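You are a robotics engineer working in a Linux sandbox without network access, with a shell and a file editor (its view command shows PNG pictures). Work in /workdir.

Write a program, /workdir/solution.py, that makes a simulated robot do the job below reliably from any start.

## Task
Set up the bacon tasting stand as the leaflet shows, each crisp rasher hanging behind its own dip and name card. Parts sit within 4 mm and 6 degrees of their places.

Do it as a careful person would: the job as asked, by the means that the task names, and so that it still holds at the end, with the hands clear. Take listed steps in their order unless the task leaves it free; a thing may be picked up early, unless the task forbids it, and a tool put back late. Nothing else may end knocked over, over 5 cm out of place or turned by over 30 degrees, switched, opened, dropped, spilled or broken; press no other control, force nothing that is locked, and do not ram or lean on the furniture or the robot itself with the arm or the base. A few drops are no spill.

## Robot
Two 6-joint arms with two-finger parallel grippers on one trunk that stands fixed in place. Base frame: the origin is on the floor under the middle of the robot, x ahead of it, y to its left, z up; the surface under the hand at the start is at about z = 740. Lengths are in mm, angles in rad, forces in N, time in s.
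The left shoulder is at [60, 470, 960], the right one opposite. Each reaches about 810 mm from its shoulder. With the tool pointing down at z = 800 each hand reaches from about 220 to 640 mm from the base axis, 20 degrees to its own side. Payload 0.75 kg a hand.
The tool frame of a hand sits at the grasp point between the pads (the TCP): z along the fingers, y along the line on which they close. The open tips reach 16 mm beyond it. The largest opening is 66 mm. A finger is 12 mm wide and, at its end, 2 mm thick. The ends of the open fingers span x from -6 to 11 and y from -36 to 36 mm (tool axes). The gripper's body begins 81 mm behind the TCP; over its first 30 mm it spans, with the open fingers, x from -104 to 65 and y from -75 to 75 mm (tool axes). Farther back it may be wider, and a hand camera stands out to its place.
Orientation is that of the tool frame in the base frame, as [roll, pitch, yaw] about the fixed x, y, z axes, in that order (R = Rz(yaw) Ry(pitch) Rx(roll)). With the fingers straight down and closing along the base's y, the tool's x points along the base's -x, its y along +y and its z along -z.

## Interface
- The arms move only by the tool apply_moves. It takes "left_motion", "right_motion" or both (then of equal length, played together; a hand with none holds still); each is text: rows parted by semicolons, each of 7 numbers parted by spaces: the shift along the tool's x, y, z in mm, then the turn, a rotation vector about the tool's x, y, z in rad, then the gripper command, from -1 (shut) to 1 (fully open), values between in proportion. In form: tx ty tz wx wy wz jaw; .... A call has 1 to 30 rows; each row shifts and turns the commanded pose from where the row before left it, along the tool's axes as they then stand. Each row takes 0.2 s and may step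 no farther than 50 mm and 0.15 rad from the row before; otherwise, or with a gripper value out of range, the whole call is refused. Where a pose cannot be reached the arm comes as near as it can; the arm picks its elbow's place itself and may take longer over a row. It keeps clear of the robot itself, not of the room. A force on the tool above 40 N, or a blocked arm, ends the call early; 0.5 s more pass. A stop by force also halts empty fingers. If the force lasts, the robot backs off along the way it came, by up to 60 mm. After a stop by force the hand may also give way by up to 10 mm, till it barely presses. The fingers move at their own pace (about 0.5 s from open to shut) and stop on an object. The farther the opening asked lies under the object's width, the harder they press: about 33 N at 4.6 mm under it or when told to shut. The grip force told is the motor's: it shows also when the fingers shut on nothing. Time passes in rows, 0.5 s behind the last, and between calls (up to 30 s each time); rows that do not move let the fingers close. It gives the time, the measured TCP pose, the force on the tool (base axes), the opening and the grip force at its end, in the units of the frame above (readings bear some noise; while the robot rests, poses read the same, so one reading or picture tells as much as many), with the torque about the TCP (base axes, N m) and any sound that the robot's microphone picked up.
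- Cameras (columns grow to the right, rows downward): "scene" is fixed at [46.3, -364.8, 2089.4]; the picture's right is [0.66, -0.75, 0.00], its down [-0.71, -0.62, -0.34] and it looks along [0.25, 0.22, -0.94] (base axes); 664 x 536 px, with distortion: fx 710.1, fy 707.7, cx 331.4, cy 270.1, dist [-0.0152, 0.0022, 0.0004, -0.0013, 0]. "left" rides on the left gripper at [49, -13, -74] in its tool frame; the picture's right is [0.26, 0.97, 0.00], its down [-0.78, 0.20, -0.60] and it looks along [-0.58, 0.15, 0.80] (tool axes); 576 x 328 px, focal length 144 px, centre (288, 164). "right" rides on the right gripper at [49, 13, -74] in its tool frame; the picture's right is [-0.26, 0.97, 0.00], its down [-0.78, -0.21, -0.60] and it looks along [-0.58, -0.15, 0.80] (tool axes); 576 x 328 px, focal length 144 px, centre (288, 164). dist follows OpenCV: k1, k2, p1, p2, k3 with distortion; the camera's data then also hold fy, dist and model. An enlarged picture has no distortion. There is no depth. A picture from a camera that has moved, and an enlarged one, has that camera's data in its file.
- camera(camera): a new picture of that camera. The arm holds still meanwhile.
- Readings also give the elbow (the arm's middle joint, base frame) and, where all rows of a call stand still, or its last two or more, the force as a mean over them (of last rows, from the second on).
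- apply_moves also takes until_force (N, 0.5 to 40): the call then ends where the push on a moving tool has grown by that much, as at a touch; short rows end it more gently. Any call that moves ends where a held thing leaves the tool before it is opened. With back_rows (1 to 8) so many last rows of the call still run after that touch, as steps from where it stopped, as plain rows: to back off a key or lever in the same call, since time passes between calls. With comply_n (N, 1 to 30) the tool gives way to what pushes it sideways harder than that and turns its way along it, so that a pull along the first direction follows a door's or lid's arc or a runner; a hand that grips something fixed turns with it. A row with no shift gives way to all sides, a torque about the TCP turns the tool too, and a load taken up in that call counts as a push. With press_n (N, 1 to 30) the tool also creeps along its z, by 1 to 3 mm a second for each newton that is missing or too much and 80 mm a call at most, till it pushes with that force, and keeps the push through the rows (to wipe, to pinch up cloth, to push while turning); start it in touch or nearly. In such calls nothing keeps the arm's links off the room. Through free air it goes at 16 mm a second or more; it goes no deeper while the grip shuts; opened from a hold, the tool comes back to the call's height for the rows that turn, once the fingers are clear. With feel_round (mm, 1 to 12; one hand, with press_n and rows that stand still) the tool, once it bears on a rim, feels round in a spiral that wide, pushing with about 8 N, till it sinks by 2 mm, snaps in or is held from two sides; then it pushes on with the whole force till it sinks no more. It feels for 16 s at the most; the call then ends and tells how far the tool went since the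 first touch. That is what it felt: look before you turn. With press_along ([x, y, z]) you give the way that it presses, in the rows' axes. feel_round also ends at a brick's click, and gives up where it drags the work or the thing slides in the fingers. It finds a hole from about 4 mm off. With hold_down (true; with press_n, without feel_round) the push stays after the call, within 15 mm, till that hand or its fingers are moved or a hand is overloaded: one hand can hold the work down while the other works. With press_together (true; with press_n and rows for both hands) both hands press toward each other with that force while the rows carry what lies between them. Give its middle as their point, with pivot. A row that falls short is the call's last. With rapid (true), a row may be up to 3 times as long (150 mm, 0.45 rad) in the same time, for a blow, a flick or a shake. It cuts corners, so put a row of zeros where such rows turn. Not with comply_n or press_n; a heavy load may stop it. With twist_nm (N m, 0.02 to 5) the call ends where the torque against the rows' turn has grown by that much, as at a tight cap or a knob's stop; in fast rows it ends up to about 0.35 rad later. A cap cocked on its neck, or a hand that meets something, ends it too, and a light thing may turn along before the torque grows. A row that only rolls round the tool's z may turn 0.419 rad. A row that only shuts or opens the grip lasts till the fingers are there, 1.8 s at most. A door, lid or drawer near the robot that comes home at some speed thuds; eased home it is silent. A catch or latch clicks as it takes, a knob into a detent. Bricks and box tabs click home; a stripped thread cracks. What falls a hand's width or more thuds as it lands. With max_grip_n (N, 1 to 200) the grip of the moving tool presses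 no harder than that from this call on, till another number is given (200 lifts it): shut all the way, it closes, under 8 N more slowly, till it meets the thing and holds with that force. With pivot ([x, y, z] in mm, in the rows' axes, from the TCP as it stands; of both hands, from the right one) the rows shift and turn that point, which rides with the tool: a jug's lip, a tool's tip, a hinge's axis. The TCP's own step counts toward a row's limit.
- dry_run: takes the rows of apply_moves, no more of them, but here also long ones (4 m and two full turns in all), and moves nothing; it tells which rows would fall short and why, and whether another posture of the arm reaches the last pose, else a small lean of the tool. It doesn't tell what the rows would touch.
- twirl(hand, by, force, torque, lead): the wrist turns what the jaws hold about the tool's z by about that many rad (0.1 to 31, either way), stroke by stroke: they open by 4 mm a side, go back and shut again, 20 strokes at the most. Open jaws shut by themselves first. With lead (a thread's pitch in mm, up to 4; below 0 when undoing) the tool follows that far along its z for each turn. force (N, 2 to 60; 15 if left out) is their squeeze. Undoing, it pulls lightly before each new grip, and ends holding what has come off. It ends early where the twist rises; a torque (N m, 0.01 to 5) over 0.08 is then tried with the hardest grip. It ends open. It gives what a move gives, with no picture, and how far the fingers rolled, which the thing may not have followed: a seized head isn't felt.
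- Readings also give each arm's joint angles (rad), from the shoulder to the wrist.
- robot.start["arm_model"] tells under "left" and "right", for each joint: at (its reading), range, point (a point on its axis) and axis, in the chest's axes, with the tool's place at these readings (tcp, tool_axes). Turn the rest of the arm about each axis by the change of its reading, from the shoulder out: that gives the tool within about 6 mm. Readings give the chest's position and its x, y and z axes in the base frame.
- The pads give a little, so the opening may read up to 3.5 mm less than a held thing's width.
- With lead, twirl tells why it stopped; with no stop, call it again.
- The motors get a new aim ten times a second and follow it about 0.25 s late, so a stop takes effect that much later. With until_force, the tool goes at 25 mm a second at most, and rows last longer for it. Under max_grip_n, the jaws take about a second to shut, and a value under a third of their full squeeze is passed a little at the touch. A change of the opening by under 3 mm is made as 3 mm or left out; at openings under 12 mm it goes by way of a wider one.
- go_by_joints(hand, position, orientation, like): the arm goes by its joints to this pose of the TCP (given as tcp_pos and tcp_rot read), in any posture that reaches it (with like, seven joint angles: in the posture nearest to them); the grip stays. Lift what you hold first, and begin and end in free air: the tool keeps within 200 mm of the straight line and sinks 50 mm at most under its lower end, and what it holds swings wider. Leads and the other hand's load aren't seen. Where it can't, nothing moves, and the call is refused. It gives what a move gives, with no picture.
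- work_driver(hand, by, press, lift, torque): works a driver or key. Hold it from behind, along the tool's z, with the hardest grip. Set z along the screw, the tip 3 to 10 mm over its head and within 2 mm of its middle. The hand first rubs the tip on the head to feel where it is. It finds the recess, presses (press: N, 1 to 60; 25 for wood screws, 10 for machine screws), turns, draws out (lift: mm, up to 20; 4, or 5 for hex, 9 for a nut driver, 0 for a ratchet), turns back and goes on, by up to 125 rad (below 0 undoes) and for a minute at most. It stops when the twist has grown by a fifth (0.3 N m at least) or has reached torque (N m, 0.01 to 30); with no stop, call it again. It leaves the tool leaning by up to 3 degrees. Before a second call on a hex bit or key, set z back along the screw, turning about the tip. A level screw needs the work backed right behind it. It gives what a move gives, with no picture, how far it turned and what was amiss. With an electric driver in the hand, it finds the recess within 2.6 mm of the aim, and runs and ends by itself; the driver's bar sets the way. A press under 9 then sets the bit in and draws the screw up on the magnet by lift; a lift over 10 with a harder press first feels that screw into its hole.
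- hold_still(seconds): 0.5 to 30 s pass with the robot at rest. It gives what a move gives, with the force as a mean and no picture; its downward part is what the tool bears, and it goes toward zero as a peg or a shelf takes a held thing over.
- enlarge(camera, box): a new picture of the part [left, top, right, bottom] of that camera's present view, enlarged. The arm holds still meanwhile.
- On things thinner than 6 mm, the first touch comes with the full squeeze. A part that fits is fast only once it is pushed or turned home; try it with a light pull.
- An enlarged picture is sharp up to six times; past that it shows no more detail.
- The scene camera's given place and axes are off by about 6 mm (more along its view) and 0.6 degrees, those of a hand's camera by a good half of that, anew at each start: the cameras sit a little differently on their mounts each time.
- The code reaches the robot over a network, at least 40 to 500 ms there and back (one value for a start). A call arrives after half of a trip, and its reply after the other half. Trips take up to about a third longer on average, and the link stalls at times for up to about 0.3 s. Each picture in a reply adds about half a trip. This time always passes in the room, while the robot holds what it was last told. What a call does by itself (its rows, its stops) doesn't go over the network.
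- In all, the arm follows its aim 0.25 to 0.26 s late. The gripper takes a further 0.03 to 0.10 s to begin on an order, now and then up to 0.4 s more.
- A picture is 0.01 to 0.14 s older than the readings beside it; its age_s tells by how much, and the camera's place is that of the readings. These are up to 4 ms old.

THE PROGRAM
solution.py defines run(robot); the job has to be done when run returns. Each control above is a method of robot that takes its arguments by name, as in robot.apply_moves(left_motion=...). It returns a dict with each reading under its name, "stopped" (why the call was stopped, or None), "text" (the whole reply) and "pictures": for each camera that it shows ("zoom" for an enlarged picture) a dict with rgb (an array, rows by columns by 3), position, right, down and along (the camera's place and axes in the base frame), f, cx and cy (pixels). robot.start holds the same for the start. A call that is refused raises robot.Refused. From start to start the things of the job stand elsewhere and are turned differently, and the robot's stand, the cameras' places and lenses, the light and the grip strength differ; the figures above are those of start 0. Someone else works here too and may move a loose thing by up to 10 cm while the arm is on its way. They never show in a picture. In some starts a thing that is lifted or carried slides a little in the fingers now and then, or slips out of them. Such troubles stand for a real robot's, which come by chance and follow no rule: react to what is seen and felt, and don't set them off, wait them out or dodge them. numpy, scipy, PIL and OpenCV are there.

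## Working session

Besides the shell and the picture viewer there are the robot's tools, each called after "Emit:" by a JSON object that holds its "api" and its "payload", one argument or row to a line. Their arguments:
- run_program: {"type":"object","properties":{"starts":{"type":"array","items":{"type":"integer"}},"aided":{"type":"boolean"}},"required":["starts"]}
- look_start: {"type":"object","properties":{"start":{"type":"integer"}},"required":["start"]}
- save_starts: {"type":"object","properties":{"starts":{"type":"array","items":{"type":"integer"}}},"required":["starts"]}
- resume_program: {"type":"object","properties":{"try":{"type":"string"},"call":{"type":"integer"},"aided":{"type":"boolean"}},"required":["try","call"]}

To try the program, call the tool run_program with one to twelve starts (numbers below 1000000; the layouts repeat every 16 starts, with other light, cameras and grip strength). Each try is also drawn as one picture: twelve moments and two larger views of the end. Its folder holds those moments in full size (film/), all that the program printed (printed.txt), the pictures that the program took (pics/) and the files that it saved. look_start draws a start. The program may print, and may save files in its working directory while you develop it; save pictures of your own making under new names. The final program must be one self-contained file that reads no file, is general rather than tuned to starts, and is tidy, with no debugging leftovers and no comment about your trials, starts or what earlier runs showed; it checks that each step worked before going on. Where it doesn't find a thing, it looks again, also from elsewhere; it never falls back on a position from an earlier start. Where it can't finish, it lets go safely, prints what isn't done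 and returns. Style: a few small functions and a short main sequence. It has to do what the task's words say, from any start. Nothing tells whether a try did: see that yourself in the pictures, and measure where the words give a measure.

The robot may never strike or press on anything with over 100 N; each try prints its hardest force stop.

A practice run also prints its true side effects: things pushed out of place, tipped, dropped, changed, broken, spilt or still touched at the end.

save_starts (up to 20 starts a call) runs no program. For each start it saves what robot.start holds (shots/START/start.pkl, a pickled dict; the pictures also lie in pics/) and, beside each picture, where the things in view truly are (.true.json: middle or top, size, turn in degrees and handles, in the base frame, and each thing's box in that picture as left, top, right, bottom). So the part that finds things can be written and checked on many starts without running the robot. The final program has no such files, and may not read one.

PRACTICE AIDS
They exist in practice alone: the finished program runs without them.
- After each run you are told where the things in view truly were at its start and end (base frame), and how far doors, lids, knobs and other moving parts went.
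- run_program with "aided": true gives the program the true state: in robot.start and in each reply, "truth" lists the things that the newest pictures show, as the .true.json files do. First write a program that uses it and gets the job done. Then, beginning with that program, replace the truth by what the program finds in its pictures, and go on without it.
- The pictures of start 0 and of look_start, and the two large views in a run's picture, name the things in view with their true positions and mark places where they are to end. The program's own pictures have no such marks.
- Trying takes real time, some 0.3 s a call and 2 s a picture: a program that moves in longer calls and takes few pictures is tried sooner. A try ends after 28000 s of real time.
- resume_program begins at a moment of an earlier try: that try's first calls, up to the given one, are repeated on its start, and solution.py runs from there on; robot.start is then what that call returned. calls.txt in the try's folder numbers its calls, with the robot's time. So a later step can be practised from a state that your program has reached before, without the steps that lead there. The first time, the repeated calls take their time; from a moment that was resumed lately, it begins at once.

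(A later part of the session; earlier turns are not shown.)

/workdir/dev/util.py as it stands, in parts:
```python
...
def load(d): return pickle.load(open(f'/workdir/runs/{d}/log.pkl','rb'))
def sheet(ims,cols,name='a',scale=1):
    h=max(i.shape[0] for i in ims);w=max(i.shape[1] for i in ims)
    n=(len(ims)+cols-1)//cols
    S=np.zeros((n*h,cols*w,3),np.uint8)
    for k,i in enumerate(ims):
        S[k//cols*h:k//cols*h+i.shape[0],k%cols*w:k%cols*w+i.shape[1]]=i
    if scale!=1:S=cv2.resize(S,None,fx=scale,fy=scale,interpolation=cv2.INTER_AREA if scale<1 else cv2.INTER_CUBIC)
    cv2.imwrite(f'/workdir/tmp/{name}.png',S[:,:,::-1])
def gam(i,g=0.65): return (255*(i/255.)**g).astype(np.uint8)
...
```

Emit:
{"api": "run_program", "payload": {
  "starts": [1,2,3,4,5,6,7,8,9,10,11,12],
  "aided": true
}}

```text
start 1: the program ran to its end; ended at 192 s after 85 calls; force stops 0; side effects: none; picture: runs/017_start1/film.png
truly, at the start (base frame, mm): walnut tasting stand middle [489.0, -79.0, 758.0], turned -97.0 degrees; brass post middle [336.0, 186.0, 829.0], turned -86.0 degrees; brass post middle [340.0, 132.0, 829.0], turned -86.0 degrees; bacon rail middle [306.0, -127.0, 747.0], turned 84.0 degrees; crisp maple rasher middle [555.0, -399.0, 815.0], turned -5.0 degrees; mustard cup middle [702.0, 236.0, 758.0], turned 108.0 degrees; maple name card middle [567.0, 221.0, 774.0], turned -85.0 degrees; crisp pepper rasher middle [431.0, -388.0, 815.0], turned -5.0 degrees; barbecue sauce cup middle [345.0, 274.0, 758.0], turned 21.0 degrees; pepper name card middle [471.0, 213.0, 774.0], turned -85.0 degrees; crisp chilli rasher middle [616.0, -405.0, 815.0], turned -5.0 degrees; ketchup cup middle [423.0, 333.0, 758.0], turned 53.0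 degrees; chilli name card middle [519.0, 217.0, 774.0], turned -85.0 degrees; crisp herb rasher middle [493.0, -393.0, 815.0], turned -5.0 degrees; herb dip cup middle [692.0, 363.0, 758.0], turned -118.0 degrees; herb name card middle [423.0, 209.0, 774.0], turned -85.0 degrees
truly, at the end (base frame, mm): walnut tasting stand middle [489.0, -79.0, 758.0], turned -97.0 degrees; brass post middle [336.0, 186.0, 829.0], turned -86.0 degrees; brass post middle [340.0, 132.0, 829.0], turned -86.0 degrees; bacon rail middle [306.0, -127.0, 747.0], turned 84.0 degrees; crisp maple rasher middle [555.0, -399.0, 815.0], turned -5.0 degrees; mustard cup middle [702.0, 236.0, 758.0], turned 108.0 degrees; maple name card middle [567.0, 221.0, 774.0], turned -85.0 degrees; crisp pepper rasher middle [431.0, -388.0, 815.0], turned -5.0 degrees; barbecue sauce cup middle [345.0, 274.0, 758.0], turned 21.0 degrees; pepper name card middle [471.0, 213.0, 774.0], turned -85.0 degrees; crisp chilli rasher middle [616.0, -405.0, 815.0], turned -5.0 degrees; ketchup cup middle [423.0, 333.0, 758.0], turned 53.0 degrees; chilli name card middle [519.0, 217.0, 774.0], turned -85.0 degrees; crisp herb rasher middle [493.0, -393.0, 815.0], turned -5.0 degrees; herb dip cup middle [692.0, 363.0, 758.0], turned -118.0 degrees; herb name card middle [423.0, 209.0, 774.0], turned -85.0 degrees

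start 2: the program ran to its end; ended at 192 s after 85 calls; force stops 0; side effects: none; picture: runs/017_start2/film.png
truly, at the start (base frame, mm): walnut tasting stand middle [449.0, -76.0, 758.0], turned -85.0 degrees; brass post middle [307.0, 260.0, 829.0], turned -108.0 degrees; brass post middle [290.0, 208.0, 829.0], turned -108.0 degrees; bacon rail middle [313.0, -75.0, 747.0], turned -87.0 degrees; crisp maple rasher middle [519.0, -422.0, 815.0], turned 10.0 degrees; mustard cup middle [437.0, 320.0, 758.0], turned 67.0 degrees; maple name card middle [527.0, 207.0, 774.0], turned -89.0 degrees; crisp pepper rasher middle [397.0, -444.0, 815.0], turned 10.0 degrees; barbecue sauce cup middle [644.0, 202.0, 758.0], turned 49.0 degrees; pepper name card middle [431.0, 205.0, 774.0], turned -89.0 degrees; crisp chilli rasher middle [580.0, -411.0, 815.0], turned 10.0 degrees; ketchup cup middle [623.0, 286.0, 758.0], turned -106.0 degrees; chilli name card middle [479.0, 206.0, 774.0], turned -89.0 degrees; crisp herb rasher middle [458.0, -433.0, 815.0], turned 10.0 degrees; herb dip cup middle [649.0, 119.0, 758.0], turned 53.0 degrees; herb name card middle [383.0, 204.0, 774.0], turned -89.0 degrees
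truly, at the end (base frame, mm): walnut tasting stand middle [449.0, -76.0, 758.0], turned -85.0 degrees; brass post middle [307.0, 260.0, 829.0], turned -108.0 degrees; brass post middle [290.0, 208.0, 829.0], turned -108.0 degrees; bacon rail middle [313.0, -75.0, 747.0], turned -87.0 degrees; crisp maple rasher middle [519.0, -422.0, 815.0], turned 10.0 degrees; mustard cup middle [437.0, 320.0, 758.0], turned 67.0 degrees; maple name card middle [527.0, 207.0, 774.0], turned -89.0 degrees; crisp pepper rasher middle [397.0, -444.0, 815.0], turned 10.0 degrees; barbecue sauce cup middle [644.0, 202.0, 758.0], turned 49.0 degrees; pepper name card middle [431.0, 205.0, 774.0], turned -89.0 degrees; crisp chilli rasher middle [580.0, -411.0, 815.0], turned 10.0 degrees; ketchup cup middle [623.0, 286.0, 758.0], turned -106.0 degrees; chilli name card middle [479.0, 206.0, 774.0], turned -89.0 degrees; crisp herb rasher middle [458.0, -433.0, 815.0], turned 10.0 degrees; herb dip cup middle [649.0, 119.0, 758.0], turned 53.0 degrees; herb name card middle [383.0, 204.0, 774.0], turned -89.0 degrees

start 3: the program ran to its end; ended at 182 s after 84 calls; force stops 0; side effects: none; picture: runs/017_start3/film.png
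truly, at the start (base frame, mm): walnut tasting stand middle [377.0, -136.0, 758.0], turned -96.0 degrees; brass post middle [286.0, 224.0, 829.0], turned -115.0 degrees; brass post middle [263.0, 175.0, 829.0], turned -115.0 degrees; bacon rail middle [576.0, -76.0, 747.0], turned -86.0 degrees; crisp maple rasher middle [521.0, -411.0, 815.0], turned -1.0 degrees; mustard cup middle [716.0, 153.0, 758.0], turned 60.0 degrees; maple name card middle [509.0, 134.0, 774.0], turned -92.0 degrees; crisp pepper rasher middle [397.0, -409.0, 815.0], turned -1.0 degrees; barbecue sauce cup middle [622.0, 203.0, 758.0], turned 35.0 degrees; pepper name card middle [413.0, 138.0, 774.0], turned -92.0 degrees; crisp chilli rasher middle [583.0, -412.0, 815.0], turned -1.0 degrees; ketchup cup middle [320.0, 304.0, 758.0], turned 126.0 degrees; chilli name card middle [461.0, 136.0, 774.0], turned -92.0 degrees; crisp herb rasher middle [459.0, -410.0, 815.0], turned -1.0 degrees; herb dip cup middle [471.0, 276.0, 758.0], turned -103.0 degrees; herb name card middle [365.0, 140.0, 774.0], turned -92.0 degrees
truly, at the end (base frame, mm): walnut tasting stand middle [377.0, -136.0, 758.0], turned -96.0 degrees; brass post middle [286.0, 224.0, 829.0], turned -115.0 degrees; brass post middle [263.0, 175.0, 829.0], turned -115.0 degrees; bacon rail middle [576.0, -76.0, 747.0], turned -86.0 degrees; crisp maple rasher middle [521.0, -411.0, 815.0], turned -1.0 degrees; mustard cup middle [716.0, 153.0, 758.0], turned 60.0 degrees; maple name card middle [509.0, 134.0, 774.0], turned -92.0 degrees; crisp pepper rasher middle [397.0, -409.0, 815.0], turned -1.0 degrees; barbecue sauce cup middle [622.0, 203.0, 758.0], turned 35.0 degrees; pepper name card middle [413.0, 138.0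, 774.0], turned -92.0 degrees; crisp chilli rasher middle [583.0, -412.0, 815.0], turned -1.0 degrees; ketchup cup middle [320.0, 304.0, 758.0], turned 126.0 degrees; chilli name card middle [461.0, 136.0, 774.0], turned -92.0 degrees; crisp herb rasher middle [459.0, -410.0, 815.0], turned -1.0 degrees; herb dip cup middle [471.0, 276.0, 758.0], turned -103.0 degrees; herb name card middle [365.0, 140.0, 774.0], turned -92.0 degrees

start 4: the program ran to its end; ended at 170 s after 85 calls; force stops 0; side effects: none; picture: runs/017_start4/film.png
truly, at the start (base frame, mm): walnut tasting stand middle [422.0, -148.0, 758.0], turned -90.0 degrees; brass post middle [277.0, 169.0, 829.0], turned -83.0 degrees; brass post middle [284.0, 116.0, 829.0], turned -83.0 degrees; bacon rail middle [254.0, -151.0, 747.0], turned -101.0 degrees; crisp maple rasher middle [406.0, -462.0, 815.0], turned -4.0 degrees; mustard cup middle [432.0, 279.0, 758.0], turned 168.0 degrees; maple name card middle [525.0, 111.0, 774.0], turned -101.0 degrees; crisp pepper rasher middle [283.0, -453.0, 815.0], turned -4.0 degrees; barbecue sauce cup middle [567.0, 295.0, 758.0], turned -75.0 degrees; pepper name card middle [431.0, 130.0, 774.0], turned -101.0 degrees; crisp chilli rasher middle [468.0, -466.0, 815.0], turned -4.0 degrees; ketchup cup middle [237.0, 286.0, 758.0], turned -30.0 degrees; chilli name card middle [478.0, 120.0, 774.0], turned -101.0 degrees; crisp herb rasher middle [345.0, -457.0, 815.0], turned -4.0 degrees; herb dip cup middle [566.0, -77.0, 758.0], turned -38.0 degrees; herb name card middle [384.0, 139.0, 774.0], turned -101.0 degrees
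truly, at the end (base frame, mm): walnut tasting stand middle [422.0, -148.0, 758.0], turned -90.0 degrees; brass post middle [277.0, 169.0, 829.0], turned -83.0 degrees; brass post middle [284.0, 116.0, 829.0], turned -83.0 degrees; bacon rail middle [254.0, -151.0, 747.0], turned -101.0 degrees; crisp maple rasher middle [406.0, -462.0, 815.0], turned -4.0 degrees; mustard cup middle [432.0, 279.0, 758.0], turned 168.0 degrees; maple name card middle [525.0, 111.0, 774.0], turned -101.0 degrees; crisp pepper rasher middle [283.0, -453.0, 815.0], turned -4.0 degrees; barbecue sauce cup middle [567.0, 295.0, 758.0], turned -75.0 degrees; pepper name card middle [431.0, 130.0, 774.0], turned -101.0 degrees; crisp chilli rasher middle [468.0, -466.0, 815.0], turned -4.0 degrees; ketchup cup middle [237.0, 286.0, 758.0], turned -30.0 degrees; chilli name card middle [478.0, 120.0, 774.0], turned -101.0 degrees; crisp herb rasher middle [345.0, -457.0, 815.0], turned -4.0 degrees; herb dip cup middle [566.0, -77.0, 758.0], turned -38.0 degrees; herb name card middle [384.0, 139.0, 774.0], turned -101.0 degrees

start 5: the program ran to its end; ended at 190 s after 84 calls; force stops 0; side effects: none; picture: runs/017_start5/film.png
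truly, at the start (base frame, mm): walnut tasting stand middle [465.0, -71.0, 758.0], turned -86.0 degrees; brass post middle [271.0, 188.0, 829.0], turned -108.0 degrees; brass post middle [254.0, 136.0, 829.0], turned -108.0 degrees; bacon rail middle [257.0, -144.0, 747.0], turned -88.0 degrees; crisp maple rasher middle [436.0, -437.0, 815.0], turned -9.0 degrees; mustard cup middle [456.0, 317.0, 758.0], turned 114.0 degrees; maple name card middle [488.0, 200.0, 774.0], turned -85.0 degrees; crisp pepper rasher middle [313.0, -417.0, 815.0], turned -9.0 degrees; barbecue sauce cup middle [659.0, 304.0, 758.0], turned -157.0 degrees; pepper name card middle [392.0, 191.0, 774.0], turned -85.0 degrees; crisp chilli rasher middle [497.0, -447.0, 815.0], turned -9.0 degrees; ketchup cup middle [340.0, 294.0, 758.0], turned -67.0 degrees; chilli name card middle [440.0, 196.0, 774.0], turned -85.0 degrees; crisp herb rasher middle [375.0, -427.0, 815.0], turned -9.0 degrees; herb dip cup middle [581.0, 260.0, 758.0], turned 108.0 degrees; herb name card middle [344.0, 186.0, 774.0], turned -85.0 degrees
truly, at the end (base frame, mm): walnut tasting stand middle [465.0, -71.0, 758.0], turned -86.0 degrees; brass post middle [271.0, 188.0, 829.0], turned -108.0 degrees; brass post middle [254.0, 136.0, 829.0], turned -108.0 degrees; bacon rail middle [257.0, -144.0, 747.0], turned -88.0 degrees; crisp maple rasher middle [436.0, -437.0, 815.0], turned -9.0 degrees; mustard cup middle [456.0, 317.0, 758.0], turned 114.0 degrees; maple name card middle [488.0, 200.0, 774.0], turned -85.0 degrees; crisp pepper rasher middle [313.0, -417.0, 815.0], turned -9.0 degrees; barbecue sauce cup middle [659.0, 304.0, 758.0], turned -157.0 degrees; pepper name card middle [392.0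, 191.0, 774.0], turned -85.0 degrees; crisp chilli rasher middle [497.0, -447.0, 815.0], turned -9.0 degrees; ketchup cup middle [340.0, 294.0, 758.0], turned -67.0 degrees; chilli name card middle [440.0, 196.0, 774.0], turned -85.0 degrees; crisp herb rasher middle [375.0, -427.0, 815.0], turned -9.0 degrees; herb dip cup middle [581.0, 260.0, 758.0], turned 108.0 degrees; herb name card middle [344.0, 186.0, 774.0], turned -85.0 degrees

start 6: the program ran to its end; ended at 175 s after 85 calls; force stops 0; side effects: none; picture: runs/017_start6/film.png
truly, at the start (base frame, mm): walnut tasting stand middle [448.0, -246.0, 758.0], turned -103.0 degrees; brass post middle [244.0, 60.0, 829.0], turned -90.0 degrees; brass post middle [243.0, 6.0, 829.0], turned -90.0 degrees; bacon rail middle [287.0, -266.0, 747.0], turned -92.0 degrees; crisp maple rasher middle [472.0, -575.0, 815.0], turned 19.0 degrees; mustard cup middle [322.0, 95.0, 758.0], turned 161.0 degrees; maple name card middle [555.0, 65.0, 774.0], turned -107.0 degrees; crisp pepper rasher middle [355.0, -615.0, 815.0], turned 19.0 degrees; barbecue sauce cup middle [460.0, 199.0, 758.0], turned 31.0 degrees; pepper name card middle [463.0, 94.0, 774.0], turned -107.0 degrees; crisp chilli rasher middle [531.0, -555.0, 815.0], turned 19.0 degrees; ketchup cup middle [248.0, 202.0, 758.0], turned -89.0 degrees; chilli name card middle [509.0, 80.0, 774.0], turned -107.0 degrees; crisp herb rasher middle [414.0, -595.0, 815.0], turned 19.0 degrees; herb dip cup middle [655.0, 142.0, 758.0], turned -66.0 degrees; herb name card middle [418.0, 109.0, 774.0], turned -107.0 degrees
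truly, at the end (base frame, mm): walnut tasting stand middle [448.0, -246.0, 758.0], turned -103.0 degrees; brass post middle [244.0, 60.0, 829.0], turned -90.0 degrees; brass post middle [243.0, 6.0, 829.0], turned -90.0 degrees; bacon rail middle [287.0, -266.0, 747.0], turned -92.0 degrees; crisp maple rasher middle [472.0, -575.0, 815.0], turned 19.0 degrees; mustard cup middle [322.0, 95.0, 758.0], turned 161.0 degrees; maple name card middle [555.0, 65.0, 774.0], turned -107.0 degrees; crisp pepper rasher middle [355.0, -615.0, 815.0], turned 19.0 degrees; barbecue sauce cup middle [460.0, 199.0, 758.0], turned 31.0 degrees; pepper name card middle [463.0, 94.0, 774.0], turned -107.0 degrees; crisp chilli rasher middle [531.0, -555.0, 815.0], turned 19.0 degrees; ketchup cup middle [248.0, 202.0, 758.0], turned -89.0 degrees; chilli name card middle [509.0, 80.0, 774.0], turned -107.0 degrees; crisp herb rasher middle [414.0, -595.0, 815.0], turned 19.0 degrees; herb dip cup middle [655.0, 142.0, 758.0], turned -66.0 degrees; herb name card middle [418.0, 109.0, 774.0], turned -107.0 degrees

start 7: the program ran to its end; ended at 183 s after 84 calls; force stops 0; side effects: none; picture: runs/017_start7/film.png
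truly, at the start (base frame, mm): walnut tasting stand middle [467.0, -104.0, 758.0], turned -90.0 degrees; brass post middle [304.0, 197.0, 829.0], turned -65.0 degrees; brass post middle [326.0, 147.0, 829.0], turned -65.0 degrees; bacon rail middle [320.0, -157.0, 747.0], turned -82.0 degrees; crisp maple rasher middle [590.0, -415.0, 815.0], turned 15.0 degrees; mustard cup middle [304.0, 321.0, 758.0], turned -120.0 degrees; maple name card middle [562.0, 217.0, 774.0], turned -85.0 degrees; crisp pepper rasher middle [470.0, -446.0, 815.0], turned 15.0 degrees; barbecue sauce cup middle [645.0, 209.0, 758.0], turned -3.0 degrees; pepper name card middle [467.0, 209.0, 774.0], turned -85.0 degrees; crisp chilli rasher middle [650.0, -399.0, 815.0], turned 15.0 degrees; ketchup cup middle [530.0, 313.0, 758.0], turned 62.0 degrees; chilli name card middle [515.0, 213.0, 774.0], turned -85.0 degrees; crisp herb rasher middle [530.0, -431.0, 815.0], turned 15.0 degrees; herb dip cup middle [645.0, 119.0, 758.0], turned -68.0 degrees; herb name card middle [419.0, 205.0, 774.0], turned -85.0 degrees
truly, at the end (base frame, mm): walnut tasting stand middle [467.0, -104.0, 758.0], turned -90.0 degrees; brass post middle [304.0, 197.0, 829.0], turned -65.0 degrees; brass post middle [326.0, 147.0, 829.0], turned -65.0 degrees; bacon rail middle [320.0, -157.0, 747.0], turned -82.0 degrees; crisp maple rasher middle [590.0, -415.0, 815.0], turned 15.0 degrees; mustard cup middle [304.0, 321.0, 758.0], turned -120.0 degrees; maple name card middle [562.0, 217.0, 774.0], turned -85.0 degrees; crisp pepper rasher middle [470.0, -446.0, 815.0], turned 15.0 degrees; barbecue sauce cup middle [645.0, 209.0, 758.0], turned -3.0 degrees; pepper name card middle [467.0, 209.0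, 774.0], turned -85.0 degrees; crisp chilli rasher middle [650.0, -399.0, 815.0], turned 15.0 degrees; ketchup cup middle [530.0, 313.0, 758.0], turned 62.0 degrees; chilli name card middle [515.0, 213.0, 774.0], turned -85.0 degrees; crisp herb rasher middle [530.0, -431.0, 815.0], turned 15.0 degrees; herb dip cup middle [645.0, 119.0, 758.0], turned -68.0 degrees; herb name card middle [419.0, 205.0, 774.0], turned -85.0 degrees

start 8: the program ran to its end; ended at 173 s after 84 calls; force stops 0; side effects: none; picture: runs/017_start8/film.png
truly, at the start (base frame, mm): walnut tasting stand middle [523.0, -165.0, 758.0], turned 105.0 degrees; brass post middle [308.0, 160.0, 829.0], turned -86.0 degrees; brass post middle [311.0, 106.0, 829.0], turned -86.0 degrees; bacon rail middle [309.0, -210.0, 747.0], turned -78.0 degrees; crisp maple rasher middle [545.0, -489.0, 815.0], turned -5.0 degrees; mustard cup middle [482.0, 290.0, 758.0], turned 129.0 degrees; maple name card middle [543.0, 125.0, 774.0], turned -93.0 degrees; crisp pepper rasher middle [422.0, -478.0, 815.0], turned -5.0 degrees; barbecue sauce cup middle [654.0, 101.0, 758.0], turned 157.0 degrees; pepper name card middle [447.0, 130.0, 774.0], turned -93.0 degrees; crisp chilli rasher middle [607.0, -495.0, 815.0], turned -5.0 degrees; ketchup cup middle [336.0, 262.0, 758.0], turned 88.0 degrees; chilli name card middle [495.0, 128.0, 774.0], turned -93.0 degrees; crisp herb rasher middle [484.0, -484.0, 815.0], turned -5.0 degrees; herb dip cup middle [722.0, 253.0, 758.0], turned 95.0 degrees; herb name card middle [400.0, 132.0, 774.0], turned -93.0 degrees
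truly, at the end (base frame, mm): walnut tasting stand middle [523.0, -165.0, 758.0], turned 105.0 degrees; brass post middle [308.0, 160.0, 829.0], turned -86.0 degrees; brass post middle [311.0, 106.0, 829.0], turned -86.0 degrees; bacon rail middle [309.0, -210.0, 747.0], turned -78.0 degrees; crisp maple rasher middle [545.0, -489.0, 815.0], turned -5.0 degrees; mustard cup middle [482.0, 290.0, 758.0], turned 129.0 degrees; maple name card middle [543.0, 125.0, 774.0], turned -93.0 degrees; crisp pepper rasher middle [422.0, -478.0, 815.0], turned -5.0 degrees; barbecue sauce cup middle [654.0, 101.0, 758.0], turned 157.0 degrees; pepper name card middle [447.0, 130.0, 774.0], turned -93.0 degrees; crisp chilli rasher middle [607.0, -495.0, 815.0], turned -5.0 degrees; ketchup cup middle [336.0, 262.0, 758.0], turned 88.0 degrees; chilli name card middle [495.0, 128.0, 774.0], turned -93.0 degrees; crisp herb rasher middle [484.0, -484.0, 815.0], turned -5.0 degrees; herb dip cup middle [722.0, 253.0, 758.0], turned 95.0 degrees; herb name card middle [400.0, 132.0, 774.0], turned -93.0 degrees

start 9: the program ran to its end; ended at 153 s after 84 calls; force stops 0; side effects: none; picture: runs/017_start9/film.png
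truly, at the start (base frame, mm): walnut tasting stand middle [448.0, -116.0, 758.0], turned -93.0 degrees; brass post middle [300.0, 206.0, 829.0], turned -71.0 degrees; brass post middle [317.0, 155.0, 829.0], turned -71.0 degrees; bacon rail middle [289.0, -90.0, 747.0], turned -97.0 degrees; crisp maple rasher middle [472.0, -422.0, 815.0], turned 21.0 degrees; mustard cup middle [605.0, 22.0, 758.0], turned 91.0 degrees; maple name card middle [650.0, 200.0, 774.0], turned -89.0 degrees; crisp pepper rasher middle [357.0, -467.0, 815.0], turned 21.0 degrees; barbecue sauce cup middle [543.0, 357.0, 758.0], turned 107.0 degrees; pepper name card middle [554.0, 199.0, 774.0], turned -89.0 degrees; crisp chilli rasher middle [530.0, -399.0, 815.0], turned 21.0 degrees; ketchup cup middle [435.0, 265.0, 758.0], turned -77.0 degrees; chilli name card middle [602.0, 200.0, 774.0], turned -89.0 degrees; crisp herb rasher middle [415.0, -444.0, 815.0], turned 21.0 degrees; herb dip cup middle [382.0, 345.0, 758.0], turned -122.0 degrees; herb name card middle [506.0, 199.0, 774.0], turned -89.0 degrees
truly, at the end (base frame, mm): walnut tasting stand middle [448.0, -116.0, 758.0], turned -93.0 degrees; brass post middle [300.0, 206.0, 829.0], turned -71.0 degrees; brass post middle [317.0, 155.0, 829.0], turned -71.0 degrees; bacon rail middle [289.0, -90.0, 747.0], turned -97.0 degrees; crisp maple rasher middle [472.0, -422.0, 815.0], turned 21.0 degrees; mustard cup middle [605.0, 22.0, 758.0], turned 91.0 degrees; maple name card middle [650.0, 200.0, 774.0], turned -89.0 degrees; crisp pepper rasher middle [357.0, -467.0, 815.0], turned 21.0 degrees; barbecue sauce cup middle [543.0, 357.0, 758.0], turned 107.0 degrees; pepper name card middle [554.0, 199.0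, 774.0], turned -89.0 degrees; crisp chilli rasher middle [530.0, -399.0, 815.0], turned 21.0 degrees; ketchup cup middle [435.0, 265.0, 758.0], turned -77.0 degrees; chilli name card middle [602.0, 200.0, 774.0], turned -89.0 degrees; crisp herb rasher middle [415.0, -444.0, 815.0], turned 21.0 degrees; herb dip cup middle [382.0, 345.0, 758.0], turned -122.0 degrees; herb name card middle [506.0, 199.0, 774.0], turned -89.0 degrees

start 10: the program ran to its end; ended at 158 s after 84 calls; force stops 0; side effects: none; picture: runs/017_start10/film.png
truly, at the start (base frame, mm): walnut tasting stand middle [488.0, -69.0, 758.0], turned -88.0 degrees; brass post middle [362.0, 243.0, 829.0], turned -83.0 degrees; brass post middle [368.0, 189.0, 829.0], turned -83.0 degrees; bacon rail middle [336.0, -130.0, 747.0], turned -88.0 degrees; crisp maple rasher middle [611.0, -419.0, 815.0], turned -8.0 degrees; mustard cup middle [452.0, 319.0, 758.0], turned -40.0 degrees; maple name card middle [599.0, 178.0, 774.0], turned -92.0 degrees; crisp pepper rasher middle [488.0, -401.0, 815.0], turned -8.0 degrees; barbecue sauce cup middle [656.0, -136.0, 758.0], turned -6.0 degrees; pepper name card middle [503.0, 182.0, 774.0], turned -92.0 degrees; crisp chilli rasher middle [672.0, -428.0, 815.0], turned -8.0 degrees; ketchup cup middle [561.0, 288.0, 758.0], turned 43.0 degrees; chilli name card middle [551.0, 180.0, 774.0], turned -92.0 degrees; crisp herb rasher middle [549.0, -410.0, 815.0], turned -8.0 degrees; herb dip cup middle [663.0, 250.0, 758.0], turned -15.0 degrees; herb name card middle [455.0, 184.0, 774.0], turned -92.0 degrees
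truly, at the end (base frame, mm): walnut tasting stand middle [488.0, -69.0, 758.0], turned -88.0 degrees; brass post middle [362.0, 243.0, 829.0], turned -83.0 degrees; brass post middle [368.0, 189.0, 829.0], turned -83.0 degrees; bacon rail middle [336.0, -130.0, 747.0], turned -88.0 degrees; crisp maple rasher middle [611.0, -419.0, 815.0], turned -8.0 degrees; mustard cup middle [452.0, 319.0, 758.0], turned -40.0 degrees; maple name card middle [599.0, 178.0, 774.0], turned -92.0 degrees; crisp pepper rasher middle [488.0, -401.0, 815.0], turned -8.0 degrees; barbecue sauce cup middle [656.0, -136.0, 758.0], turned -6.0 degrees; pepper name card middle [503.0, 182.0, 774.0], turned -92.0 degrees; crisp chilli rasher middle [672.0, -428.0, 815.0], turned -8.0 degrees; ketchup cup middle [561.0, 288.0, 758.0], turned 43.0 degrees; chilli name card middle [551.0, 180.0, 774.0], turned -92.0 degrees; crisp herb rasher middle [549.0, -410.0, 815.0], turned -8.0 degrees; herb dip cup middle [663.0, 250.0, 758.0], turned -15.0 degrees; herb name card middle [455.0, 184.0, 774.0], turned -92.0 degrees

start 11: the program ran to its end; ended at 153 s after 84 calls; force stops 0; side effects: none; picture: runs/017_start11/film.png
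truly, at the start (base frame, mm): walnut tasting stand middle [399.0, -165.0, 758.0], turned -94.0 degrees; brass post middle [216.0, 134.0, 829.0], turned -91.0 degrees; brass post middle [214.0, 80.0, 829.0], turned -91.0 degrees; bacon rail middle [536.0, -164.0, 747.0], turned -90.0 degrees; crisp maple rasher middle [434.0, -486.0, 815.0], turned 27.0 degrees; mustard cup middle [648.0, 195.0, 758.0], turned 26.0 degrees; maple name card middle [437.0, 117.0, 774.0], turned -85.0 degrees; crisp pepper rasher middle [324.0, -542.0, 815.0], turned 27.0 degrees; barbecue sauce cup middle [488.0, 204.0, 758.0], turned -96.0 degrees; pepper name card middle [342.0, 110.0, 774.0], turned -85.0 degrees; crisp chilli rasher middle [489.0, -457.0, 815.0], turned 27.0 degrees; ketchup cup middle [250.0, 214.0, 758.0], turned 115.0 degrees; chilli name card middle [389.0, 114.0, 774.0], turned -85.0 degrees; crisp herb rasher middle [379.0, -514.0, 815.0], turned 27.0 degrees; herb dip cup middle [338.0, 248.0, 758.0], turned 57.0 degrees; herb name card middle [294.0, 106.0, 774.0], turned -85.0 degrees
truly, at the end (base frame, mm): walnut tasting stand middle [399.0, -165.0, 758.0], turned -94.0 degrees; brass post middle [216.0, 134.0, 829.0], turned -91.0 degrees; brass post middle [214.0, 80.0, 829.0], turned -91.0 degrees; bacon rail middle [536.0, -164.0, 747.0], turned -90.0 degrees; crisp maple rasher middle [434.0, -486.0, 815.0], turned 27.0 degrees; mustard cup middle [648.0, 195.0, 758.0], turned 26.0 degrees; maple name card middle [437.0, 117.0, 774.0], turned -85.0 degrees; crisp pepper rasher middle [324.0, -542.0, 815.0], turned 27.0 degrees; barbecue sauce cup middle [488.0, 204.0, 758.0], turned -96.0 degrees; pepper name card middle [342.0, 110.0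, 774.0], turned -85.0 degrees; crisp chilli rasher middle [489.0, -457.0, 815.0], turned 27.0 degrees; ketchup cup middle [250.0, 214.0, 758.0], turned 115.0 degrees; chilli name card middle [389.0, 114.0, 774.0], turned -85.0 degrees; crisp herb rasher middle [379.0, -514.0, 815.0], turned 27.0 degrees; herb dip cup middle [338.0, 248.0, 758.0], turned 57.0 degrees; herb name card middle [294.0, 106.0, 774.0], turned -85.0 degrees

start 12: the program ran to its end; ended at 145 s after 84 calls; force stops 0; side effects: none; picture: runs/017_start12/film.png
truly, at the start (base frame, mm): walnut tasting stand middle [441.0, -215.0, 758.0], turned -93.0 degrees; brass post middle [258.0, -10.0, 829.0], turned -108.0 degrees; brass post middle [241.0, -61.0, 829.0], turned -108.0 degrees; bacon rail middle [272.0, -321.0, 747.0], turned 75.0 degrees; crisp maple rasher middle [385.0, -578.0, 815.0], turned -7.0 degrees; mustard cup middle [588.0, 71.0, 758.0], turned 111.0 degrees; maple name card middle [505.0, 38.0, 774.0], turned -89.0 degrees; crisp pepper rasher middle [262.0, -563.0, 815.0], turned -7.0 degrees; barbecue sauce cup middle [404.0, 206.0, 758.0], turned 50.0 degrees; pepper name card middle [409.0, 36.0, 774.0], turned -89.0 degrees; crisp chilli rasher middle [447.0, -586.0, 815.0], turned -7.0 degrees; ketchup cup middle [239.0, 157.0, 758.0], turned 84.0 degrees; chilli name card middle [457.0, 37.0, 774.0], turned -89.0 degrees; crisp herb rasher middle [324.0, -571.0, 815.0], turned -7.0 degrees; herb dip cup middle [346.0, 120.0, 758.0], turned 104.0 degrees; herb name card middle [361.0, 35.0, 774.0], turned -89.0 degrees
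truly, at the end (base frame, mm): walnut tasting stand middle [441.0, -215.0, 758.0], turned -93.0 degrees; brass post middle [258.0, -10.0, 829.0], turned -108.0 degrees; brass post middle [241.0, -61.0, 829.0], turned -108.0 degrees; bacon rail middle [272.0, -321.0, 747.0], turned 75.0 degrees; crisp maple rasher middle [385.0, -578.0, 815.0], turned -7.0 degrees; mustard cup middle [588.0, 71.0, 758.0], turned 111.0 degrees; maple name card middle [505.0, 38.0, 774.0], turned -89.0 degrees; crisp pepper rasher middle [262.0, -563.0, 815.0], turned -7.0 degrees; barbecue sauce cup middle [404.0, 206.0, 758.0], turned 50.0 degrees; pepper name card middle [409.0, 36.0, 774.0], turned -89.0 degrees; crisp chilli rasher middle [447.0, -586.0, 815.0], turned -7.0 degrees; ketchup cup middle [239.0, 157.0, 758.0], turned 84.0 degrees; chilli name card middle [457.0, 37.0, 774.0], turned -89.0 degrees; crisp herb rasher middle [324.0, -571.0, 815.0], turned -7.0 degrees; herb dip cup middle [346.0, 120.0, 758.0], turned 104.0 degrees; herb name card middle [361.0, 35.0, 774.0], turned -89.0 degrees
```

```bash
cd /workdir/dev; stat -c '%n %w' ../runs/017*/calls.txt | cut -c12-45 | tr '\n' ';'; cat > v4.py <<'E'
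from util import *
import glob,collections
D=collections.defaultdict(list);Q=collections.defaultdict(list)
for f in glob.glob('../runs/017*/servo.pkl'):
    for l in pickle.load(open(f,'rb')):
        D[l['tag']].append(l['err'])
        if 'want' in l:Q[l['tag']].append(l['q']-l['want'])
for t in sorted(D):
    e=np.array(D[t]);h=np.hypot(e[:,0],e[:,1]);print(t,'lat med %.2f p90 %.2f  z rms %.2f'%(np.median(h),np.percentile(h,90),e[:,2].std()),np.sqrt(np.mean(np.square(Q[t]),0))*1e3 if Q[t] else '')
print(l['lag'].T*1e3)
E
python v4.py
```

```text
_start1/calls.txt 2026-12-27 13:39;_start10/calls.txt 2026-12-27 13:3;_start11/calls.txt 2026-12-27 13:3;_start12/calls.txt 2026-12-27 13:3;_start2/calls.txt 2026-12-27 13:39;_start3/calls.txt 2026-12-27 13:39;_start4/calls.txt 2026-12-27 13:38;_start5/calls.txt 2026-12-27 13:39;_start6/calls.txt 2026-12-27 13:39;_start7/calls.txt 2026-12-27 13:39;_start8/calls.txt 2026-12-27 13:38;_start9/calls.txt 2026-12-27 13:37;A0 lat med 1.07 p90 1.71  z rms 1.07 [2.24 2.89 4.83 4.21 4.23 4.73]
A1 lat med 0.92 p90 1.97  z rms 1.29 [1.4  3.06 3.37 3.84 5.12 1.99]
A2 lat med 0.89 p90 1.57  z rms 1.30 [1.39 2.12 4.29 3.54 4.26 3.48]
A3 lat med 0.77 p90 1.72  z rms 0.87 [1.01 2.01 3.1  2.79 3.38 2.26]
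A4 lat med 0.70 p90 1.19  z rms 1.13 [0.93 2.1  4.23 2.78 4.11 3.39]
Ain lat med 1.36 p90 2.48  z rms 1.67 [3.72 3.79 4.81 6.77 4.49 4.26]
B0 lat med 1.09 p90 1.96  z rms 1.14 [1.45 3.04 5.49 2.57 3.42 3.  ]
B1 lat med 0.80 p90 1.60  z rms 1.15 [1.09 1.77 3.35 2.09 4.07 2.13]
B2 lat med 0.67 p90 1.69  z rms 0.71 [0.67 1.39 2.5  2.2  3.44 1.79]
B3 lat med 0.90 p90 1.45  z rms 1.01 [0.89 1.74 3.16 2.35 2.85 2.3 ]
B4 lat med 0.70 p90 1.70  z rms 1.03 [0.63 1.96 3.11 2.1  4.1  2.34]
Bin lat med 1.49 p90 2.63  z rms 1.54 [3.33 4.37 5.31 4.06 3.41 3.54]
C0 lat med 1.00 p90 1.64  z rms 1.00 [1.92 3.1  5.05 1.87 5.05 2.56]
C1 lat med 0.62 p90 1.38  z rms 1.09 [1.24 3.21 3.24 1.8  3.72 1.49]
C2 lat med 0.55 p90 1.69  z rms 1.44 [0.96 2.46 4.76 1.93 4.37 2.49]
C3 lat med 0.87 p90 1.67  z rms 1.22 [0.97 2.11 3.39 2.02 4.33 1.35]
C4 lat med 0.84 p90 1.58  z rms 1.10 [1.48 2.15 2.6  0.9  4.11 1.09]
Cin lat med 1.38 p90 2.04  z rms 1.35 [2.88 4.05 6.59 4.09 5.   3.3 ]
D0 lat med 1.24 p90 2.02  z rms 3.36 
D1 lat med 1.90 p90 2.99  z rms 1.31 
D2 lat med 1.54 p90 3.03  z rms 3.77 
D3 lat med 1.68 p90 3.11  z rms 3.07 
D4 lat med 2.79 p90 3.86  z rms 3.43 
Din lat med 1.35 p90 2.47  z rms 1.08 [3.09 3.57 5.17 5.98 4.85 3.74]
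E0 lat med 1.02 p90 1.93  z rms 1.67 [1.44 3.73 4.22 3.32 4.14 2.58]
E1 lat med 0.93 p90 1.68  z rms 1.41 [1.6  3.45 6.42 2.94 4.97 3.83]
E2 lat med 0.73 p90 1.18  z rms 1.74 [0.73 2.92 4.62 2.97 4.93 2.94]
E3 lat med 0.67 p90 1.47  z rms 1.67 [0.99 2.98 6.64 2.64 5.25 2.98]
E4 lat med 0.73 p90 1.34  z rms 1.50 [0.69 2.6  5.11 2.36 4.34 3.54]
Ein lat med 1.26 p90 2.11  z rms 1.36 [3.73 4.61 5.64 5.49 4.47 4.56]
F0 lat med 0.92 p90 1.88  z rms 1.24 [1.52 2.54 5.17 1.78 5.75 3.06]
F1 lat med 0.94 p90 1.81  z rms 1.09 [1.39 2.54 3.89 1.26 3.56 1.17]
F2 lat med 0.72 p90 1.32  z rms 1.21 [1.1  2.53 4.09 1.99 4.82 1.04]
F3 lat med 0.84 p90 1.31  z rms 1.07 [0.92 1.99 2.97 1.59 4.13 0.8 ]
F4 lat med 0.60 p90 1.18  z rms 0.96 [0.82 2.03 1.94 1.21 2.96 1.25]
Fin lat med 1.27 p90 1.73  z rms 1.69 [3.14 4.06 6.51 4.63 4.55 4.21]
[[  2.15 -11.87  11.67  -3.51   1.41   4.54]
 [  5.45  12.97   6.31   2.04   4.31   4.73]]
```

```bash
cd /workdir/dev; cat > v5.py <<'E'
from util import *
R=['017_start%d'%k for k in range(1,13)]
names=set()
for r in R:
    for p in load(r):
        for t in p['truth']:
            if t['name'].split()[-1] not in('card','cup','rasher','post','rail','stand'):names.add((r[4:],t['name'],tuple(t['centre']),tuple(t['size']),t['yaw'],t['tilt']))
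for n in sorted(names):print(n)
L=load(R[0]);print([(round(p['f'],1),round(p['cx'],1),round(p['cy'],1),p['rgb'].shape) for p in L])
ims=[]
for r in R:
    p=load(r)[5];ims.append(gam(p['rgb']))
sheet(ims,4,'a',.7)
E
python v5.py | head -40
```

```text
[(1153.1, 661.1, 540.4, (536, 664, 3)), (1149.4, -0.6, 540.4, (536, 664, 3)), (1154.9, 661.3, 4.3, (536, 664, 3)), (1151.5, -0.8, 4.3, (536, 664, 3)), (575.3, 330.4, 270.4, (536, 664, 3)), (1733.7, 78.0, 775.6, (536, 664, 3)), (1738.4, -264.3, 163.0, (536, 664, 3))]
```

View /workdir/tmp/a.png

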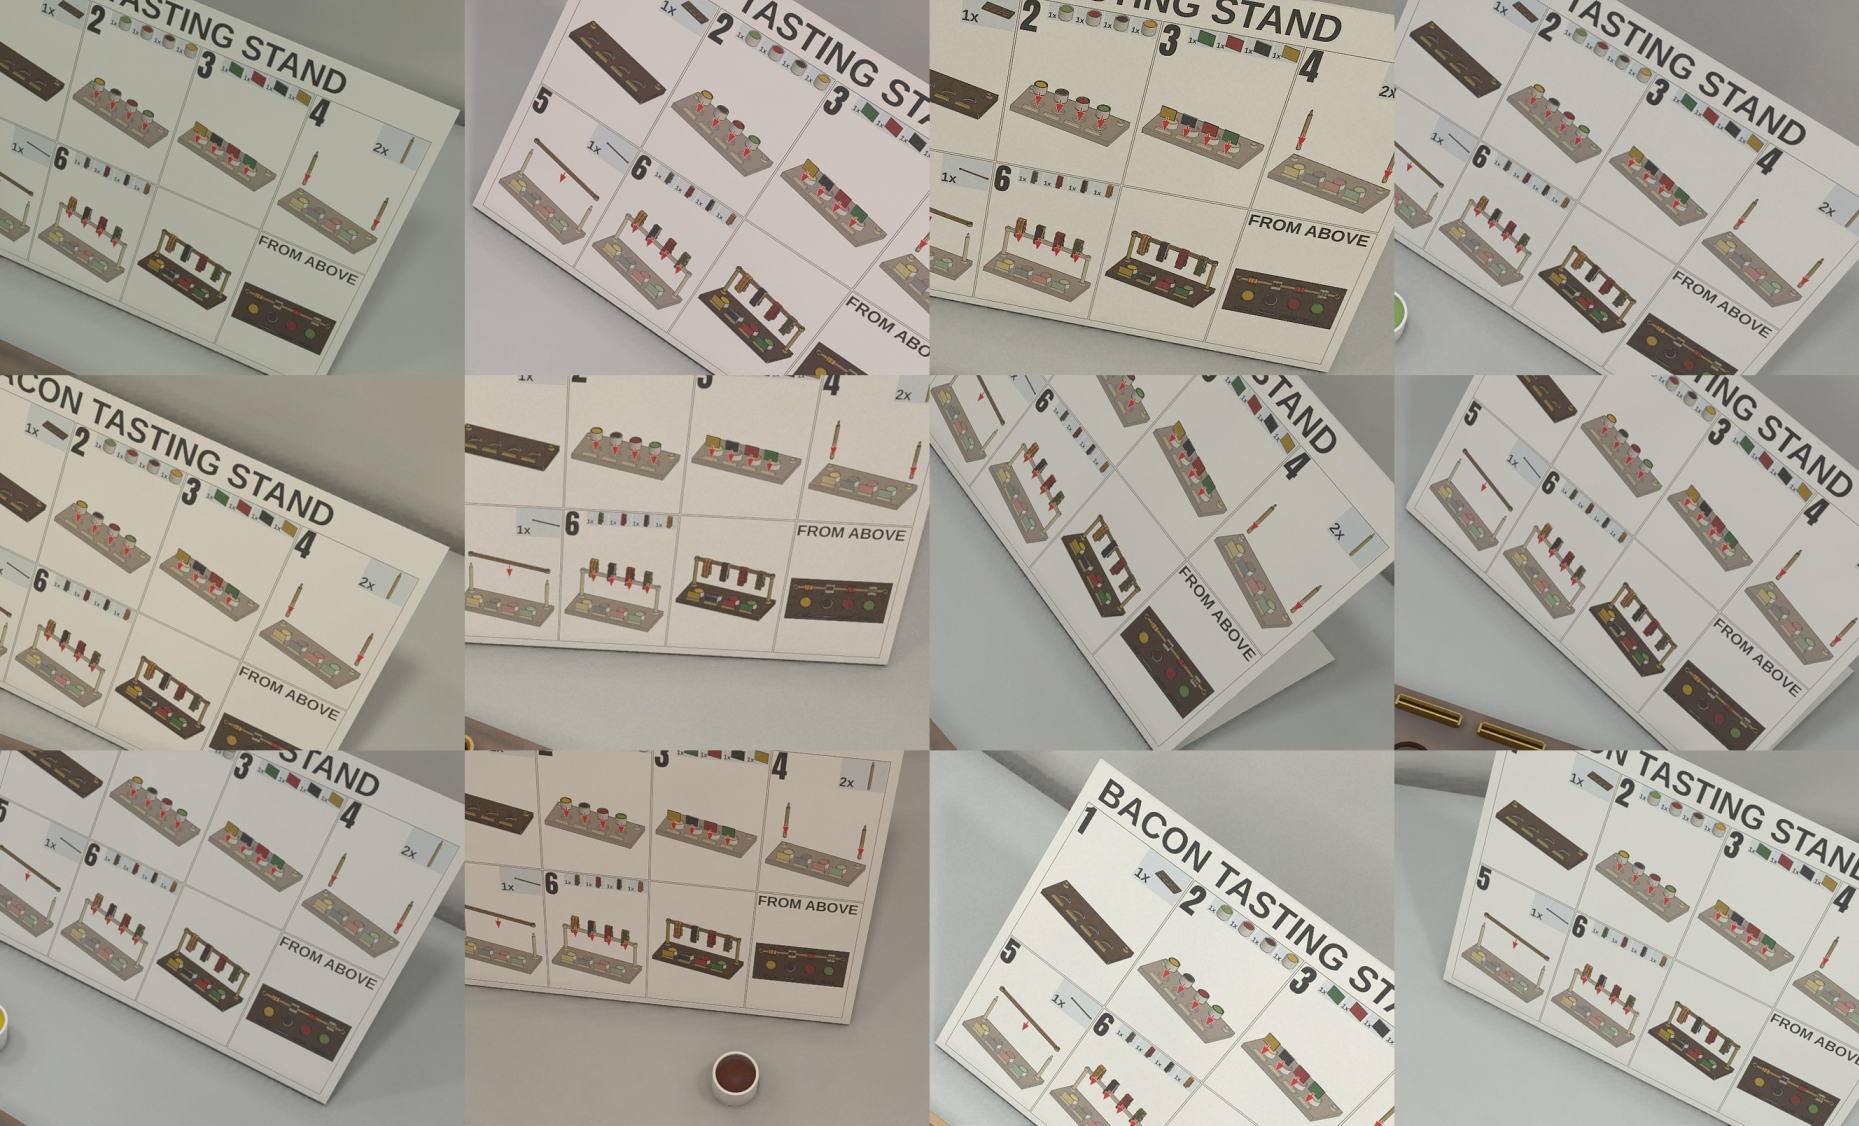

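```bash
cd /workdir/dev; cat > v5.py <<'E'
from util import *
L=load('007_start10')
print([(i,p['cam'],round(p['f']),p['tag']) for i,p in enumerate(L)])
p=load('017_start3')[5]['rgb'];a=cv2.resize(gam(p[300:470,40:440]),None,fx=4,fy=4,interpolation=cv2.INTER_CUBIC)
p=load('012_start10')[23]['rgb'];b=cv2.resize(gam(p[::-1,::-1]),None,fx=2.7,fy=2.7,interpolation=cv2.INTER_CUBIC)
sheet([a,b],1,'a')
E
python v5.py
```

```text
[(0, 'scene', 3191, 'leaf'), (1, 'scene', 3188, 'leaf'), (2, 'scene', 3194, 'leaf'), (3, 'scene', 3180, 'leaf'), (4, 'scene', 3174, 'leaf'), (5, 'scene', 1597, 'grip'), (6, 'scene', 3209, 'grip'), (7, 'scene', 1597, 'grip'), (8, 'scene', 3209, 'grip'), (9, 'scene', 1597, 'grip'), (10, 'scene', 3209, 'grip'), (11, 'scene', 1597, 'grip'), (12, 'scene', 3209, 'grip'), (13, 'scene', 1597, 'grip'), (14, 'scene', 3209, 'grip'), (15, 'right', 144, 'fing'), (16, 'right', 144, 'fing'), (17, 'right', 433, 'fing'), (18, 'right', 144, 'fing'), (19, 'right', 144, 'fing'), (20, 'right', 433, 'fing'), (21, 'right', 144, 'fing'), (22, 'right', 144, 'fing'), (23, 'right', 433, 'fing'), (24, 'right', 144, 'fing'), (25, 'right', 144, 'fing'), (26, 'right', 433, 'fing'), (27, 'right', 861, 'conv'), (28, 'right', 861, 'conv')]
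```

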